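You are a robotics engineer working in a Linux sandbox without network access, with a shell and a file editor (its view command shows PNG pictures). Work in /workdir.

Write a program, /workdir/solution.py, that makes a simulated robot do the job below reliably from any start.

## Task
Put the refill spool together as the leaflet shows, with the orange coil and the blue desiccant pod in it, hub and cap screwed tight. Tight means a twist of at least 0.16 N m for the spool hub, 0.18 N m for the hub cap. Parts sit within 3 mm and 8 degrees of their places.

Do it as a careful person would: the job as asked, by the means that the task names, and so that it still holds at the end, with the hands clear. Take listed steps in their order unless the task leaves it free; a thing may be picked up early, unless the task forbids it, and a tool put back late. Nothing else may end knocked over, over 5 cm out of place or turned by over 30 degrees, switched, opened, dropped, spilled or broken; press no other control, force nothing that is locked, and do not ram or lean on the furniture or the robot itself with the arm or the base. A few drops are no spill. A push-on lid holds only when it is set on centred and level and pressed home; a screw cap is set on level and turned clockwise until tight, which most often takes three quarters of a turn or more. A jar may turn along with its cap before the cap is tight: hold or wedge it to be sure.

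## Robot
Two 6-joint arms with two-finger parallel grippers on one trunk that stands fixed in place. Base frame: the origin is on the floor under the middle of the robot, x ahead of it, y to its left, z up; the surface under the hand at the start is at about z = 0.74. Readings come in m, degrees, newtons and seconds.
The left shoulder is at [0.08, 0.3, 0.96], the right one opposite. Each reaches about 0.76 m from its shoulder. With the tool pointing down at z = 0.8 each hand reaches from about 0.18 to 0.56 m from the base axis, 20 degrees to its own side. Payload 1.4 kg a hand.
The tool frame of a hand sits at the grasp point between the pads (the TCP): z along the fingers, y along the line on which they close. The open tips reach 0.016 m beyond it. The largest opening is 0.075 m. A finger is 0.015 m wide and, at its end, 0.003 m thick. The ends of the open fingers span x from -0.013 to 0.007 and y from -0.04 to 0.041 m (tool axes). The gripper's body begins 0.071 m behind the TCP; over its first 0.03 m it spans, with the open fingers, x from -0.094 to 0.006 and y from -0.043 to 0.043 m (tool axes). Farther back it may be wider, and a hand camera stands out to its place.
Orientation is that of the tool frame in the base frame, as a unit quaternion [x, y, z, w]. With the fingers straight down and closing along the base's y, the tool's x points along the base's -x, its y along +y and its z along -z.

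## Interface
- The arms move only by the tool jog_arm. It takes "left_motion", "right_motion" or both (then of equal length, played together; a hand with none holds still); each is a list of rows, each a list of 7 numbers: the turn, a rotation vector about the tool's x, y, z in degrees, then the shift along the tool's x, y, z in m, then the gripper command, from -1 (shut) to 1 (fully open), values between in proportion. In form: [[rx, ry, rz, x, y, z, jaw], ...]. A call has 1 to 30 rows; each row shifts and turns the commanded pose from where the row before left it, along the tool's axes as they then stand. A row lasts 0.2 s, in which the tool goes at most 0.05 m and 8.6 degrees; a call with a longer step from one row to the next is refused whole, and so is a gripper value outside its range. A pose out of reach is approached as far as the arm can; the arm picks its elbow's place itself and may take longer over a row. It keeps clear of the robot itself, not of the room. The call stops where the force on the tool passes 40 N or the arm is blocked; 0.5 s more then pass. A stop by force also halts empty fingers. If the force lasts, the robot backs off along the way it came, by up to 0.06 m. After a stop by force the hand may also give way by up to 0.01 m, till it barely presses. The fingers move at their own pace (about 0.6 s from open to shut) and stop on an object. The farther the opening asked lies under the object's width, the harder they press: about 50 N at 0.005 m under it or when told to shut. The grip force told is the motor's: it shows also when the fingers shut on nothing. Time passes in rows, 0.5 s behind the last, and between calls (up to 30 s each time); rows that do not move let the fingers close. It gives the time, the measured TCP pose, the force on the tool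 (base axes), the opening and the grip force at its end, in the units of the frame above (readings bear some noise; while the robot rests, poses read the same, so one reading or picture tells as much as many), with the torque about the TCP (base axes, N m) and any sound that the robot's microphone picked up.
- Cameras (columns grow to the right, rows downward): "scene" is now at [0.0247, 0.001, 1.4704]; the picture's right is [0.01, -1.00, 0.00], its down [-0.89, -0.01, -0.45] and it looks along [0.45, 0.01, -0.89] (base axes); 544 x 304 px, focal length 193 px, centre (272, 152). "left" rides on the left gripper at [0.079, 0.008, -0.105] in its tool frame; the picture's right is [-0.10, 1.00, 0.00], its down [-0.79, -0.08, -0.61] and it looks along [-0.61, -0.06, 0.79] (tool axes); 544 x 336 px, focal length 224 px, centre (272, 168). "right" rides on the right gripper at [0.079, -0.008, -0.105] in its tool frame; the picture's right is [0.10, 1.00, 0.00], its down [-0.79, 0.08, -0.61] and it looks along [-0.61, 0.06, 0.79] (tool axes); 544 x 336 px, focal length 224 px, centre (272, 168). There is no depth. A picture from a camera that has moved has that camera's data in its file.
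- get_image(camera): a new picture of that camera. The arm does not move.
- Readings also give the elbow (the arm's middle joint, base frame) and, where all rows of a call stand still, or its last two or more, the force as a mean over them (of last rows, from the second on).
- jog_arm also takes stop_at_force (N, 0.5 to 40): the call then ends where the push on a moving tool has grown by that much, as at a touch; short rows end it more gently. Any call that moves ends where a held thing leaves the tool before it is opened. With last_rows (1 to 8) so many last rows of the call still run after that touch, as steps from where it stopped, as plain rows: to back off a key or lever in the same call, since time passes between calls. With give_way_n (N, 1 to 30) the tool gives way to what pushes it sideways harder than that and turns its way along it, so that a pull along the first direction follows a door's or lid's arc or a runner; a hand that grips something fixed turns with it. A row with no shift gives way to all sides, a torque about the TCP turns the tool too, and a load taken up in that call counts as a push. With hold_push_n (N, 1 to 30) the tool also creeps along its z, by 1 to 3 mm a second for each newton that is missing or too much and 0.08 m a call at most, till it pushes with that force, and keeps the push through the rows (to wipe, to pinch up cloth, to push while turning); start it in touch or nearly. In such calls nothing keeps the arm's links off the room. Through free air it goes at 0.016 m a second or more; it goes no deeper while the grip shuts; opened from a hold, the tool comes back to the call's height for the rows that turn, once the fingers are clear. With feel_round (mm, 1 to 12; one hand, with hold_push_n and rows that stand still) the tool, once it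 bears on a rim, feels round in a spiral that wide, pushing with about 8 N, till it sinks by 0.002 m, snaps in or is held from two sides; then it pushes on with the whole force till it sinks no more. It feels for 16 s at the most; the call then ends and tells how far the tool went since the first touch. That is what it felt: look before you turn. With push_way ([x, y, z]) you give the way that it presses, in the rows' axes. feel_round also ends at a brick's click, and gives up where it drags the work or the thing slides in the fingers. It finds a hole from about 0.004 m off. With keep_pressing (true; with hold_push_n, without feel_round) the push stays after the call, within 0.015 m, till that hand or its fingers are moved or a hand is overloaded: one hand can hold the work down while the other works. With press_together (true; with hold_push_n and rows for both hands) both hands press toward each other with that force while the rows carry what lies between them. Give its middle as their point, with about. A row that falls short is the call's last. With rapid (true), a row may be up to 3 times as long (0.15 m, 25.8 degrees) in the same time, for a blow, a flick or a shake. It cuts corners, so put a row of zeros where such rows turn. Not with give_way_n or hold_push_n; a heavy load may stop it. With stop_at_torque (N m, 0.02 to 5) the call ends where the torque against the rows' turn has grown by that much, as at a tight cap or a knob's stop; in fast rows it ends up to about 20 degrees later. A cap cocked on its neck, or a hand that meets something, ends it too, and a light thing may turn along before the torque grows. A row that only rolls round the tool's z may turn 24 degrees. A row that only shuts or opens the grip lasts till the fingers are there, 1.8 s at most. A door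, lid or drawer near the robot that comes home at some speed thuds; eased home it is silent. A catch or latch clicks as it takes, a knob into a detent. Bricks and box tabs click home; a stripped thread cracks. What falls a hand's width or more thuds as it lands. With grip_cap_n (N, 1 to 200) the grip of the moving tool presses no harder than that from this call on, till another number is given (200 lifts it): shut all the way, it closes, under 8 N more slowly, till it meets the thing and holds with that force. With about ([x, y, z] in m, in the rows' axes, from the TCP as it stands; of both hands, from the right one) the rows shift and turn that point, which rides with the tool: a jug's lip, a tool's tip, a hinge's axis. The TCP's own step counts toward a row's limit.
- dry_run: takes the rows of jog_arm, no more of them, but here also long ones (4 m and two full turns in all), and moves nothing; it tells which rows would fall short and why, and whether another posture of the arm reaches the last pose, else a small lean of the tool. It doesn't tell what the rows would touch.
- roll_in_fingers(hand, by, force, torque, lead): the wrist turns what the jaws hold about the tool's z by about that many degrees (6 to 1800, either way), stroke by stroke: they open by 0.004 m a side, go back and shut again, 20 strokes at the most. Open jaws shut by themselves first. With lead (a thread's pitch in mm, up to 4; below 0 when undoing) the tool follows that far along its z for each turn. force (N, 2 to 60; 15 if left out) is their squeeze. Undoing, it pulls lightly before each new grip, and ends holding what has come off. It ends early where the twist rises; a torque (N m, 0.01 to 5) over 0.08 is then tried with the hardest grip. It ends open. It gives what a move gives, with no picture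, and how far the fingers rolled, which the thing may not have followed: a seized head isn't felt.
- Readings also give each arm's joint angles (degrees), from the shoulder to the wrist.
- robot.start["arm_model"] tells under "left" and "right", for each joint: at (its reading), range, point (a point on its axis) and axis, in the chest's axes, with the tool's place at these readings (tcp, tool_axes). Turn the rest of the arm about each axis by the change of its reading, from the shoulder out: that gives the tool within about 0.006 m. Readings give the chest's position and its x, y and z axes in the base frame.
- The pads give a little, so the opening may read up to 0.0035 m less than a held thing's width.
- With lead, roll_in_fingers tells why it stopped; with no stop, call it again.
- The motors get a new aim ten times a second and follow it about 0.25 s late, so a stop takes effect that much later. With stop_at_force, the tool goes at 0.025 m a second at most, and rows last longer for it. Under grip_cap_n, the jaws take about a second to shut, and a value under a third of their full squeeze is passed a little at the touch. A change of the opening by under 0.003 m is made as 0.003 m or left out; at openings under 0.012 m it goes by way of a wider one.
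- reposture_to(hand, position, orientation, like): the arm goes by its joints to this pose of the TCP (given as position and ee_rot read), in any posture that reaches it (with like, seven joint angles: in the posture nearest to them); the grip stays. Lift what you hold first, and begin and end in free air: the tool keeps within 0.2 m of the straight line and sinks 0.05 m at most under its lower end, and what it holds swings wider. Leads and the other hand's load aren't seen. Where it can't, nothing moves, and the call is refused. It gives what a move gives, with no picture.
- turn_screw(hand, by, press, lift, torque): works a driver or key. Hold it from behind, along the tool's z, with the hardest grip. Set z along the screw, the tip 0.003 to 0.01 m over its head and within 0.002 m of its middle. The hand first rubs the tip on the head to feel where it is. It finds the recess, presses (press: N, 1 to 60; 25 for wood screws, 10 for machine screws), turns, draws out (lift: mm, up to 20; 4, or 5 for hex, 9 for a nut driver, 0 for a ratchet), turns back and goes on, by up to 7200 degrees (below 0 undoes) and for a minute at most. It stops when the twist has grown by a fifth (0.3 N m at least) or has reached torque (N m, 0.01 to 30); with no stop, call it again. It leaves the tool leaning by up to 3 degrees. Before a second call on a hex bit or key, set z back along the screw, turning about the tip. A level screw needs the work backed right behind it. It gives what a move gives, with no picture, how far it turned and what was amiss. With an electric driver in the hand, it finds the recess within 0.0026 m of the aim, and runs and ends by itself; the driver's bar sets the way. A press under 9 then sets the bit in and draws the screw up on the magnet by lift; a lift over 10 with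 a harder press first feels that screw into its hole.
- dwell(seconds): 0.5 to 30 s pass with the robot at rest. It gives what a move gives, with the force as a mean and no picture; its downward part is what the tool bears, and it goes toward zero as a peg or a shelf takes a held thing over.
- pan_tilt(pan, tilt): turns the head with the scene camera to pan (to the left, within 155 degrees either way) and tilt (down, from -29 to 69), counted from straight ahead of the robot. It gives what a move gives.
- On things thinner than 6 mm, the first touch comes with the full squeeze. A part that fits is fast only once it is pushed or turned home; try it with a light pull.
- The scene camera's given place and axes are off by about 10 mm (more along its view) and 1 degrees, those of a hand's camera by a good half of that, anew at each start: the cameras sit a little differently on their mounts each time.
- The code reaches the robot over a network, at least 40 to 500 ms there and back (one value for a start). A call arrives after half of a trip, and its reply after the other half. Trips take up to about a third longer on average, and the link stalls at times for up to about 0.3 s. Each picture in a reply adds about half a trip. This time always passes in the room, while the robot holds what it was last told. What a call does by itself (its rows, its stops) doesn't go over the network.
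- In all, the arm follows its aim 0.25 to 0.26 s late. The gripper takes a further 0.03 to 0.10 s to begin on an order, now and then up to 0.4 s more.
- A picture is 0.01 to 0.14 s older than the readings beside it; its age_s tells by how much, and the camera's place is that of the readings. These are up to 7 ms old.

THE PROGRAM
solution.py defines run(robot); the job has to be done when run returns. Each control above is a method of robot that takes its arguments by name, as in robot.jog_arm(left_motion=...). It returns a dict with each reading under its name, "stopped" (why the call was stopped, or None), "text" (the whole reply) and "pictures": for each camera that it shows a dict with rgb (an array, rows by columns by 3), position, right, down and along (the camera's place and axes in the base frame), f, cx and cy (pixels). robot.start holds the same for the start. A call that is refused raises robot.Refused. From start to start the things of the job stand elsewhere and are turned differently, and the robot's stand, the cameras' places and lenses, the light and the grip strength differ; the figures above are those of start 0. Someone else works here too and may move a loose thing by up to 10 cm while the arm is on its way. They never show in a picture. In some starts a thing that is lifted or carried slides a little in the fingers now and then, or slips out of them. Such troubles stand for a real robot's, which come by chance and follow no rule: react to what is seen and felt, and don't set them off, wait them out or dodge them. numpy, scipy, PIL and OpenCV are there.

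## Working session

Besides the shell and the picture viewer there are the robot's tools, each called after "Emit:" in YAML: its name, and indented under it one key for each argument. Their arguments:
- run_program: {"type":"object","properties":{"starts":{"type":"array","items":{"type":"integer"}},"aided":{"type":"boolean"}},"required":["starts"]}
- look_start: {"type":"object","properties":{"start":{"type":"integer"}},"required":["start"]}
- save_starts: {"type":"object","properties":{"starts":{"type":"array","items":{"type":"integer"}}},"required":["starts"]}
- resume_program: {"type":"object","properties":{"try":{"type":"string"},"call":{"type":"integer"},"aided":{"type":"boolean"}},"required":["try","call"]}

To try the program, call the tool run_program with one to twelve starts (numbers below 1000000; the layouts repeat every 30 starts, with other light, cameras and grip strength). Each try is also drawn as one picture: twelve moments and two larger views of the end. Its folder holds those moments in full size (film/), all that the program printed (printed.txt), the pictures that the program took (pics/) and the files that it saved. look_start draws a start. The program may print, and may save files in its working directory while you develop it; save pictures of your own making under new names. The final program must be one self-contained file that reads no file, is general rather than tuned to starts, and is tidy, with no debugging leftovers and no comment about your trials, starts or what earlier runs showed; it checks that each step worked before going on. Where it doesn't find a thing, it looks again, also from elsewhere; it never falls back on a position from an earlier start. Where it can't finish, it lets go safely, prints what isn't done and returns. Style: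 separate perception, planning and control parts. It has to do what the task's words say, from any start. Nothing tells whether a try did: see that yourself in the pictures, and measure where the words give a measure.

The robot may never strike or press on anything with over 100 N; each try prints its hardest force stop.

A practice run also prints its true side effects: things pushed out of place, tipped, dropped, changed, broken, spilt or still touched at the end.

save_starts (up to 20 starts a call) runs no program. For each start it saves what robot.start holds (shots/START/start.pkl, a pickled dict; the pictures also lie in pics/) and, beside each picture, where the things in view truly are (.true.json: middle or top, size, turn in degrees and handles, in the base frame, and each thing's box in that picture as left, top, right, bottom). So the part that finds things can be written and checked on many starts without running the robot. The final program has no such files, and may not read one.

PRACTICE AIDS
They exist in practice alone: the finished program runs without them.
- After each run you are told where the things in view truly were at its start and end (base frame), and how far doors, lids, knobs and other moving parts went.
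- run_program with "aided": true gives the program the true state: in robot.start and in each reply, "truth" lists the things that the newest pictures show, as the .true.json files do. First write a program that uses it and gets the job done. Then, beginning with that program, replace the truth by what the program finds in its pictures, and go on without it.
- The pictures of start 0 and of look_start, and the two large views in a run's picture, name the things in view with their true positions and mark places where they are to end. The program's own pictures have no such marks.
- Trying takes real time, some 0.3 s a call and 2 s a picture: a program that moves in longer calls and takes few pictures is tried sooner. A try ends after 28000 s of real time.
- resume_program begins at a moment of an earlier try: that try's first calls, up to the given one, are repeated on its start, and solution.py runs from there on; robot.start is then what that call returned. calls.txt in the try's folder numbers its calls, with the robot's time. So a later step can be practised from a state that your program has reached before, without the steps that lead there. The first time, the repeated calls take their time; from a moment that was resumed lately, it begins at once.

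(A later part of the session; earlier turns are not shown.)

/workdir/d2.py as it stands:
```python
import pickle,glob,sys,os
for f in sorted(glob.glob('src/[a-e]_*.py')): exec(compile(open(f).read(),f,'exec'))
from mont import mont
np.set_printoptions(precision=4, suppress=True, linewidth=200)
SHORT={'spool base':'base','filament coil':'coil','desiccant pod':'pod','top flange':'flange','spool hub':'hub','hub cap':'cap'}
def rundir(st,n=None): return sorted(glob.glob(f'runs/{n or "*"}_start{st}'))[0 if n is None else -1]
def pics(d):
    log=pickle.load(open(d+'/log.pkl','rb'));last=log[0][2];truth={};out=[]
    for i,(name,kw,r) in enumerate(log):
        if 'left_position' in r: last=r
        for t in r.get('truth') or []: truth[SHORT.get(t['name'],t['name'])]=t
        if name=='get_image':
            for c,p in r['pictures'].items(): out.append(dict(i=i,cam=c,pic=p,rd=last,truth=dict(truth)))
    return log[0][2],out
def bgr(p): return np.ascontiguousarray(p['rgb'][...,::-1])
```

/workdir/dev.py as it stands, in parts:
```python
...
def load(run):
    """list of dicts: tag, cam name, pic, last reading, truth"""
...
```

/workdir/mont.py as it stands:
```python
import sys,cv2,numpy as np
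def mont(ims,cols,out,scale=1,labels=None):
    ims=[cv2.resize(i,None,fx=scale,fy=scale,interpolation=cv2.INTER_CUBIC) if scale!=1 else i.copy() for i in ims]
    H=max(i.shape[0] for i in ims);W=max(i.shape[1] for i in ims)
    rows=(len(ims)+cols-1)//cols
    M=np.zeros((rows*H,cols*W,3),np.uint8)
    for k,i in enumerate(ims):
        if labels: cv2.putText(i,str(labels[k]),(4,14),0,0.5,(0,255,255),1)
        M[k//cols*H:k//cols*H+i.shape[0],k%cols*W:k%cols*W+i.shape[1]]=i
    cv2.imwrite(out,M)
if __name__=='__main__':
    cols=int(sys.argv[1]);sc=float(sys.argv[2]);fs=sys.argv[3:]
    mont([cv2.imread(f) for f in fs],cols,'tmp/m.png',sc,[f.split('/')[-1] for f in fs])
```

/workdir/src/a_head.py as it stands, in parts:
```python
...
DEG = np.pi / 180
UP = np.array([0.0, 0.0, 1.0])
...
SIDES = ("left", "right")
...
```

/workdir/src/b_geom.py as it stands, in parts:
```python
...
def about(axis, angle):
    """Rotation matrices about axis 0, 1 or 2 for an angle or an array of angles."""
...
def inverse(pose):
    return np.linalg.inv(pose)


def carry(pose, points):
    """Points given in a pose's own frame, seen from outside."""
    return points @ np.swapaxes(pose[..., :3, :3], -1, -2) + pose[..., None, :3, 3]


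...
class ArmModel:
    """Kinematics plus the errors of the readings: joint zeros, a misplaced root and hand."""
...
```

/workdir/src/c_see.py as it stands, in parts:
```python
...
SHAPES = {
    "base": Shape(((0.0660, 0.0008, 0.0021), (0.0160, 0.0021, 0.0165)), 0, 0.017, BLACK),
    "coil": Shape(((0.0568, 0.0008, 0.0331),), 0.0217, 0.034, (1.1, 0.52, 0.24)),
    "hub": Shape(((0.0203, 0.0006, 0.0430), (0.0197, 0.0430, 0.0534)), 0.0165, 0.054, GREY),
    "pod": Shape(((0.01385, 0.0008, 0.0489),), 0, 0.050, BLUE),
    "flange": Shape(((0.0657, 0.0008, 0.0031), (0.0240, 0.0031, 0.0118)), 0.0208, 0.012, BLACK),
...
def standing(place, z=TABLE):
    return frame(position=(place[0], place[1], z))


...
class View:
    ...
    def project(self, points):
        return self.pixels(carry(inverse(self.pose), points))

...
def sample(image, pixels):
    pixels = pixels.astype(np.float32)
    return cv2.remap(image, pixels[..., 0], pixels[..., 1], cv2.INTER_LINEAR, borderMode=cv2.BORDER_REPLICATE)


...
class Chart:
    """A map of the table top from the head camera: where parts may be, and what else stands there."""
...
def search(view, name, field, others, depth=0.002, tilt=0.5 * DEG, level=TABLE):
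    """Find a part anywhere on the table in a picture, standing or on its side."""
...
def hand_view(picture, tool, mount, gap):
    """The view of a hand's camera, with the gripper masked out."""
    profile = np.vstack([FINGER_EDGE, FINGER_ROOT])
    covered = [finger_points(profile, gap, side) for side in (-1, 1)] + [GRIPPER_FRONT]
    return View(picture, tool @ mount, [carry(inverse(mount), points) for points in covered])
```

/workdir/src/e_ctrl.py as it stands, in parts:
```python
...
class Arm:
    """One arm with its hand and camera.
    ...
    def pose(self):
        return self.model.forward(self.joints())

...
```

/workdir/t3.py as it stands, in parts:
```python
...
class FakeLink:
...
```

View /workdir/runs/027_start1/film.png

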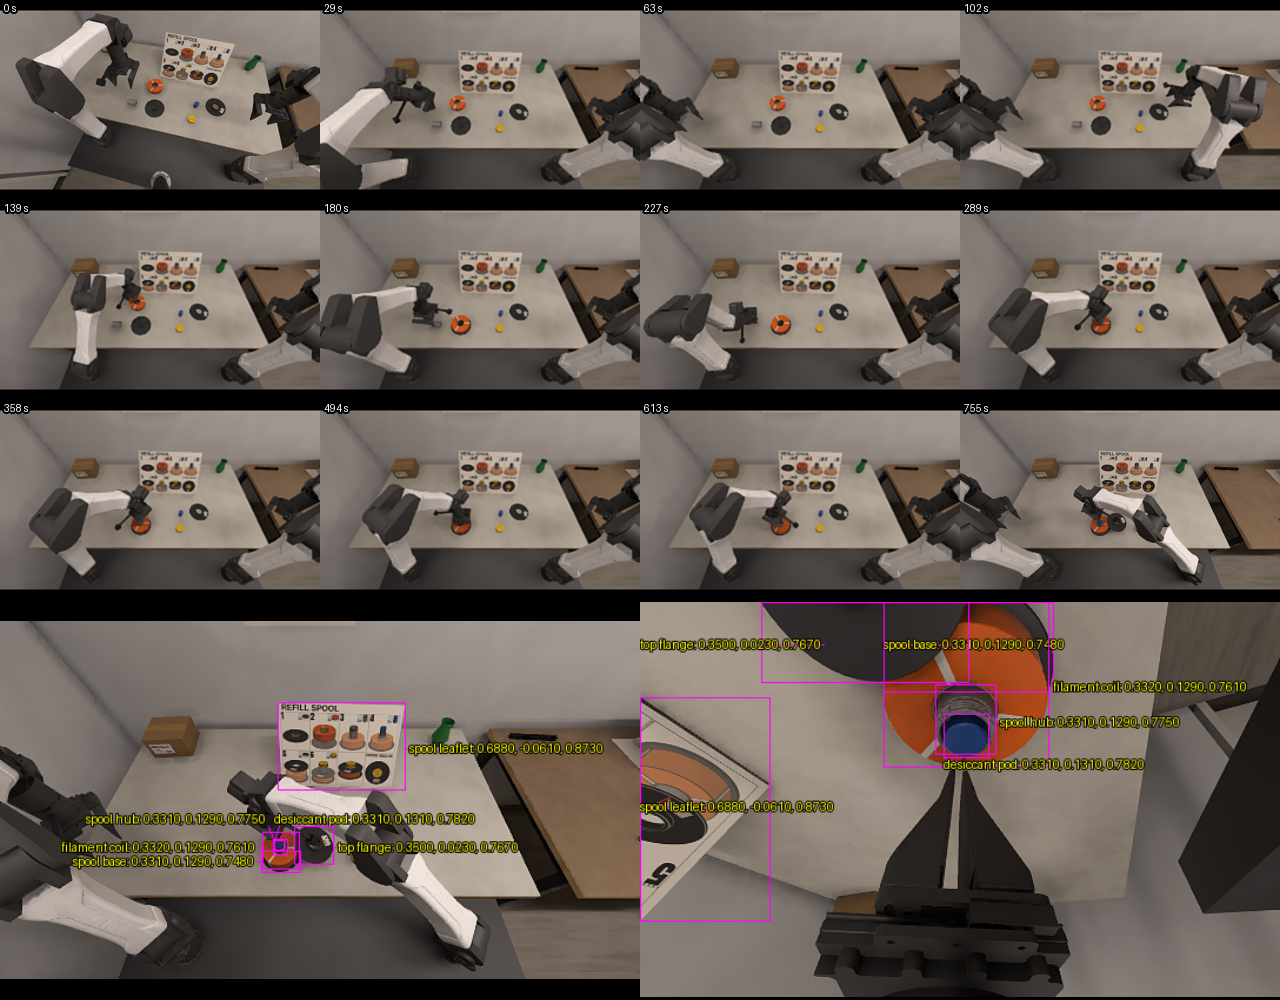

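```bash
cd /workdir && python3 - <<'E'
import pickle,numpy as np
np.set_printoptions(precision=4,suppress=True,linewidth=200)
L=pickle.load(open('runs/027_start1/log.pkl','rb'))
for i,(n,kw,r) in enumerate(L):
    if i<33: continue
    t={x['name']:x for x in r.get('truth') or []}
    print(i,n,r.get('time'),r.get('right_position'),r.get('right_finger_gap'),r.get('right_finger_force'),r.get('right_contact_force'),{k:(t['top flange'][k]) for k in ('centre','tilt')} if 'top flange' in t else '')
print(L[-1][2]['text'][:900])
print(np.array(L[-1][1]['right_motion']))
E
ls runs/027_start1 runs/027_start1/pics; python3 mont.py 2 0.7 runs/027_start1/v034_sight_flange.jpg runs/027_start1/v038_hold_flange.jpg runs/027_start1/v040_sight_coil.jpg runs/027_start1/v030_sight_pod.jpg
```

```text
33 jog_arm 738.7 [0.4325, -0.2684, 0.7848] 0.066 0.0 [-1.8, -0.7, -1.0] {'centre': [0.436, -0.269, 0.746], 'tilt': 0}
34 get_image None None None None None {'centre': [0.436, -0.269, 0.746], 'tilt': 0}
35 jog_arm 741.6 [0.4328, -0.2683, 0.7644] 0.066 0.1 [-0.8, -0.3, -0.6] {'centre': [0.436, -0.269, 0.746], 'tilt': 0}
36 jog_arm 743.5 [0.4329, -0.2685, 0.7645] 0.0512 30.5 [0.4, -0.1, -0.2] {'centre': [0.436, -0.269, 0.746], 'tilt': 0}
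37 jog_arm 745.9 [0.4322, -0.2685, 0.7934] 0.0512 30.7 [-0.1, -0.3, -1.1] {'centre': [0.435, -0.269, 0.775], 'tilt': 0}
38 get_image None None None None None {'centre': [0.435, -0.269, 0.775], 'tilt': 0}
39 jog_arm 750.5 [0.3288, 0.0062, 0.863] 0.0512 31.5 [-2.2, -3.4, -1.8] {'centre': [0.334, -0.002, 0.842], 'tilt': 0}
40 get_image None None None None None {'centre': [0.334, -0.002, 0.842], 'tilt': 0}
41 jog_arm 754.9 [0.3278, 0.1417, 0.8602] 0.0071 0.0 [-0.4, -0.9, 0.5] {'centre': [0.35, 0.023, 0.767], 'tilt': 19}
time: 754.9
left_position: [0.257, 0.5288, 0.9635]
left_ee_rot: [-0.384, 0.922, 0.038, 0.02]
left_contact_force: [-0.3, -0.8, -0.5]
left_wrist_torque: [0.03, -0.02, -0.02]
left_finger_gap: 0.0622
left_finger_force: 0.2
left_joint angles: [-47.3, 12.5, 0.0, 93.9, 69.6, 92.9, -2.2]
left_elbow: [0.1121, 0.3568, 1.2178]
right_position: [0.3278, 0.1417, 0.8602]
right_ee_rot: [-0.499, 0.85, 0.073, 0.153]
right_contact_force: [-0.4, -0.9, 0.5]
right_wrist_torque: [-0.02, 0.02, 0.02]
right_finger_gap: 0.0071
right_finger_force: 0.0
right_joint angles: [59.3, 51.6, 0.0, 57.3, 51.6, 91.1, -1.7]
right_elbow: [0.176, -0.105, 1.1241]
right joints allow a turn about the tool's z of: [120.0, -120.0]
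chest position: [-0.0001, -0.0001, 0.96]
chest axes: [[1.0, 0.0, 0.0], [0.0, 1.0, 0.0], [0.0, 0.0, 1.0]]
head pan, tilt: [0.0, 55.9]
stopped in row 10 (right hand): the held thing left the tool; the command
[[ 0.3077 -0.2518  0.4969  0.0008 -0.0013 -0.0028 -1.    ]
 [ 0.0129 -0.07   -0.0013  0.      0.     -0.0007 -1.    ]
 [ 0.1132  1.0545  0.1764 -0.0145  0.0122  0.0125 -1.    ]
 [-0.1079 -0.0652 -0.0468 -0.0151  0.0104  0.0058 -1.    ]
 [-0.1047 -0.0647 -0.048  -0.015   0.0103  0.0059 -1.    ]
 [-0.1018 -0.0651 -0.049  -0.015   0.0103  0.0059 -1.    ]
 [-0.0992 -0.0661 -0.0499 -0.0149  0.0102  0.0059 -1.    ]
 [-0.097  -0.0678 -0.0506 -0.0149  0.0102  0.0059 -1.    ]
 [-0.0952 -0.0699 -0.0511 -0.0148  0.0101  0.0059 -1.    ]
 [-0.4037 -0.8174 -0.1847 -0.0022 -0.0028 -0.0054 -1.    ]
 [ 0.     -0.      0.      0.      0.      0.     -1.    ]
 [-0.      0.     -0.     -0.      0.      0.     -1.    ]
 [-0.      0.     -0.     -0.      0.      0.     -1.    ]
 [-0.      0.     -0.     -0.     -0.     -0.     -1.    ]]
runs/027_start1:
calls.txt
film
film.png
log.pkl
out.txt
pics
place_pod.pkl
printed.txt
solution.py
v003_sight_pod.jpg
v005_sight_pod.jpg
v010_hold_pod.jpg
v012_hold_pod.jpg
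v012_sight_base.jpg
v012_sight_coil.jpg
v012_sight_hub.jpg
v030_sight_base.jpg
v030_sight_coil.jpg
v030_sight_hub.jpg
v030_sight_pod.jpg
v032_sight_flange.jpg
v034_sight_flange.jpg
v038_hold_flange.jpg
v040_sight_base.jpg
v040_sight_coil.jpg

runs/027_start1/pics:
370_left.json
370_left.png
373_right.json
373_right.png
375_right.json
375_right.png
381_right.json
381_right.png
383_right.json
383_right.png
402_right.json
402_right.png
404_right.json
404_right.png
406_right.json
406_right.png
410_right.json
410_right.png
412_right.json
412_right.png
```

View /workdir/tmp/m.png

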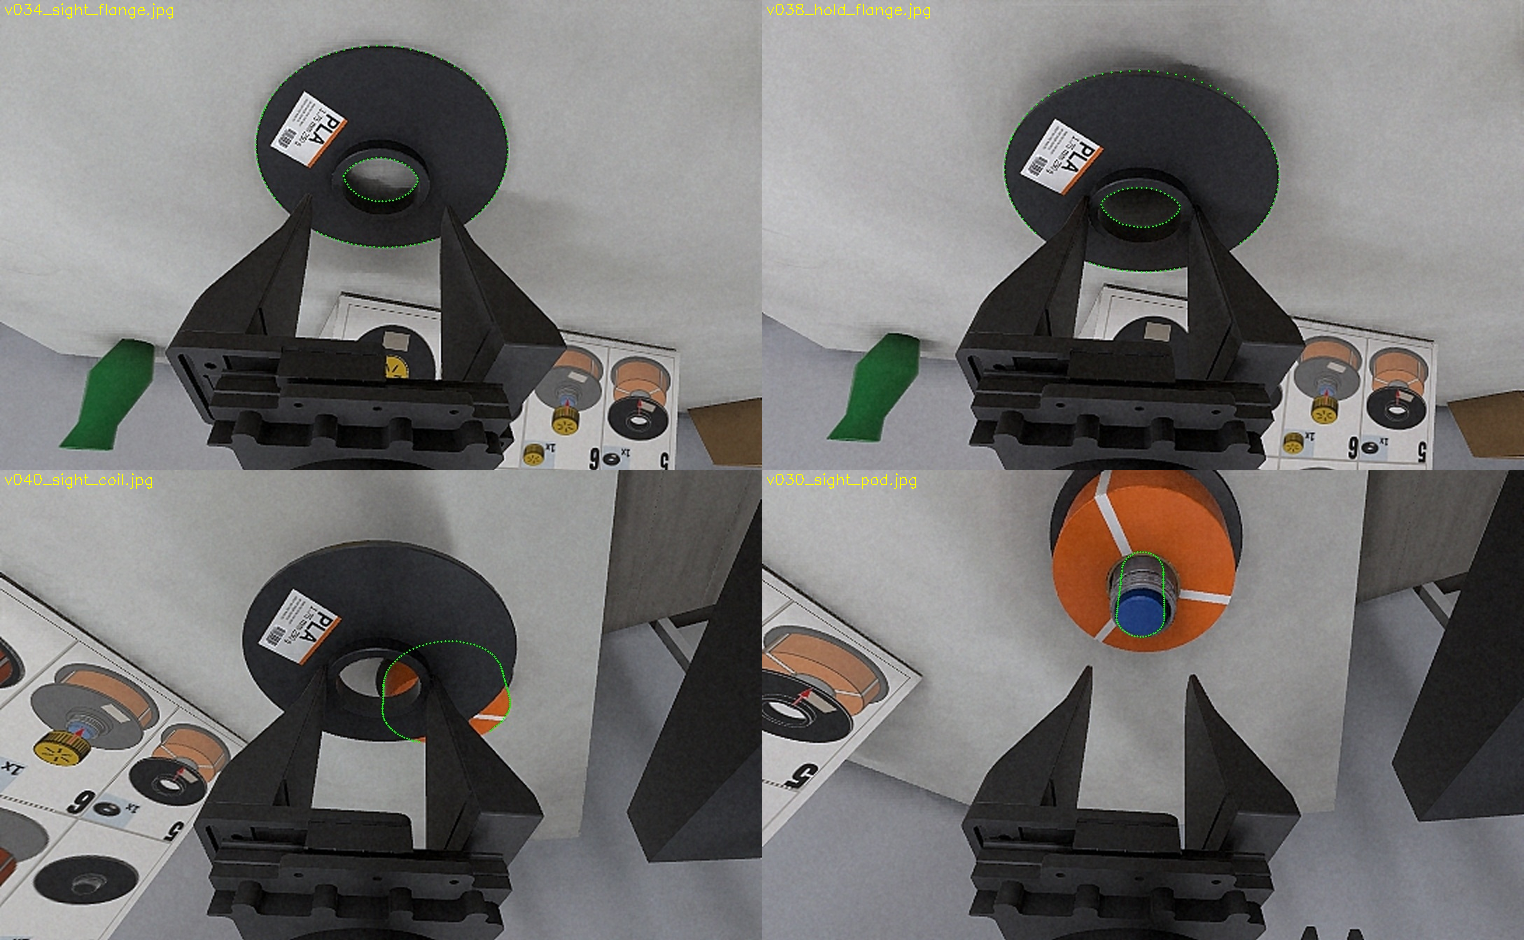

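```bash
cd /workdir && cat > t8.py <<'E'
from d2 import *
from t3 import FakeLink
name='pod';prof=[]
for st in range(30,60):
    s,P=pics(rundir(st));C=pickle.load(open(f'tmp/cal{st}.pkl','rb'));L=FakeLink(s);A={h:Arm(L,h) for h in SIDES}
    for h in SIDES: A[h].model=ArmModel(A[h].kinematics,C['errors'][h])
    o={n:standing(x) for n,x in C['spots'].items()};T=P[-1]['truth'];off=np.mean([C['spots'][n]-T[n]['centre'][:2] for n in C['spots']],0)
    k=0
    for p in P[2:]:
        h=p['cam'];L.readings=p['rd'];v=hand_view(p['pic'],A[h].pose(),C['M'][h],.075)
        c=np.r_[T[name]['centre'][:2]+off,.74+SHAPES[name].height/2];u=v.project(c[None])[0];d=np.linalg.norm(c-v.pose[:3,3])
        if d>.33 or abs(u[0]-272)>180 or not 30<u[1]<125 or k>1: continue
        k+=1
        g=search(v,name,np.hypot(Chart.X-c[0],Chart.Y-c[1])<.13,o);pose=g.pose
        eye=(inverse(pose)@v.pose)[:3,3];turns=about(2,np.arctan2(eye[1],eye[0])+np.linspace(-50,50,21)*DEG)
        hs=np.arange(.001,.05,.002);pts=(turns@(.014,0,0))[:,None]+np.outer(hs,UP)
        px=v.project(carry(pose,pts.reshape(-1,3))).reshape(21,-1,2)
        prof.append(sample(v.blueness,px).mean(0))
prof=np.array(prof);print((hs*1000).round());print(np.percentile(prof,[10,50,90],axis=0).round(2))
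for a,b in ((3,6),(3,5),(4,6)): print(a,b,np.sort(prof[:,::-1][:,a:b].mean(1)-prof[:,a:b].mean(1)).round(2))
E
python3 t8.py
```

```text
[ 1.  3.  5.  7.  9. 11. 13. 15. 17. 19. 21. 23. 25. 27. 29. 31. 33. 35. 37. 39. 41. 43. 45. 47. 49.]
[[0.08 0.2  0.29 0.26 0.17 0.09 0.08 0.12 0.11 0.08 0.08 0.12 0.13 0.09 0.08 0.13 0.13 0.09 0.09 0.19 0.31 0.37 0.39 0.43 0.43]
 [0.11 0.26 0.37 0.33 0.21 0.12 0.11 0.16 0.15 0.11 0.1  0.16 0.16 0.11 0.1  0.16 0.16 0.1  0.11 0.22 0.37 0.44 0.45 0.46 0.45]
 [0.15 0.31 0.41 0.37 0.27 0.15 0.13 0.18 0.19 0.13 0.13 0.18 0.2  0.14 0.13 0.19 0.21 0.14 0.14 0.26 0.39 0.46 0.49 0.48 0.47]]
3 6 [0.08 0.08 0.08 0.09 0.09 0.09 0.09 0.09 0.1  0.1  0.11 0.11 0.11 0.12 0.12 0.12 0.12 0.12 0.13 0.13 0.13 0.13 0.14 0.14 0.14 0.15 0.15 0.15 0.16]
3 5 [0.08 0.08 0.09 0.09 0.09 0.09 0.1  0.1  0.11 0.11 0.11 0.11 0.11 0.12 0.12 0.12 0.13 0.13 0.14 0.14 0.14 0.15 0.15 0.15 0.16 0.16 0.16 0.18 0.18]
4 6 [0.09 0.09 0.09 0.09 0.09 0.09 0.1  0.1  0.11 0.11 0.11 0.12 0.12 0.12 0.12 0.12 0.13 0.13 0.13 0.13 0.14 0.14 0.14 0.14 0.14 0.16 0.16 0.17 0.17]
```

```bash
cd /workdir && python3 - <<'E'
import cv2,glob
from mont import mont
a=cv2.imread('runs/027_start1/pics/375_right.png');b=cv2.imread('runs/027_start1/pics/381_right.png')
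mont([a[40:180,200:340],b[70:210,200:340]],2,'tmp/m.png',5)
E
ls tmp | head -60; python3 -c "
import json,glob
for f in glob.glob('/workdir/shots/0/pics/*scene*.true.json')[:1]: print(open(f).read()[:2500])"
```

```text
a.txt
all.png
b.txt
ba.py
cal30.pkl
cal31.pkl
cal32.pkl
cal33.pkl
cal34.pkl
cal35.pkl
cal36.pkl
cal37.pkl
cal38.pkl
cal39.pkl
cal40.pkl
cal41.pkl
cal42.pkl
cal43.pkl
cal44.pkl
cal45.pkl
cal46.pkl
cal47.pkl
cal48.pkl
cal49.pkl
cal50.pkl
cal51.pkl
cal52.pkl
cal53.pkl
cal54.pkl
cal55.pkl
cal56.pkl
cal57.pkl
cal58.pkl
cal59.pkl
err.py
err2.py
fing.py
fing2.py
fing3.py
frames.pkl
hub.npy
leaf.png
m.png
mounts.pkl
mpod.png
rect.pkl
reg.py
tips.py
{"time_s": 0.0, "things": [{"name": "spool base", "centre": [0.409, 0.25, 0.748], "size": [0.131, 0.131, 0.017], "yaw": 29.0, "tilt": 0, "foot_top_z": [0.74, 0.757], "box": [204, 137, 234, 163]}, {"name": "filament coil", "centre": [0.383, 0.004, 0.757], "size": [0.114, 0.114, 0.034], "yaw": -120.0, "tilt": 0, "foot_top_z": [0.74, 0.774], "box": [261, 140, 289, 168]}, {"name": "desiccant pod", "centre": [0.542, -0.041, 0.765], "size": [0.029, 0.028, 0.05], "yaw": -4.0, "tilt": 0, "foot_top_z": [0.74, 0.79], "box": [282, 117, 289, 128]}, {"name": "top flange", "centre": [0.531, -0.299, 0.746], "size": [0.132, 0.132, 0.012], "yaw": 125.0, "tilt": 0, "foot_top_z": [0.74, 0.752], "box": [326, 116, 355, 140]}, {"name": "spool hub", "centre": [0.56, 0.058, 0.76], "size": [0.041, 0.041, 0.054], "yaw": -165.0, "tilt": 90, "foot_top_z": [0.74, 0.781], "box": [258, 112, 269, 127]}, {"name": "hub cap", "centre": [0.371, -0.229, 0.75], "size": [0.05, 0.05, 0.021], "yaw": -69.0, "tilt": 0, "foot_top_z": [0.74, 0.761], "box": [323, 152, 336, 164]}]}
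```

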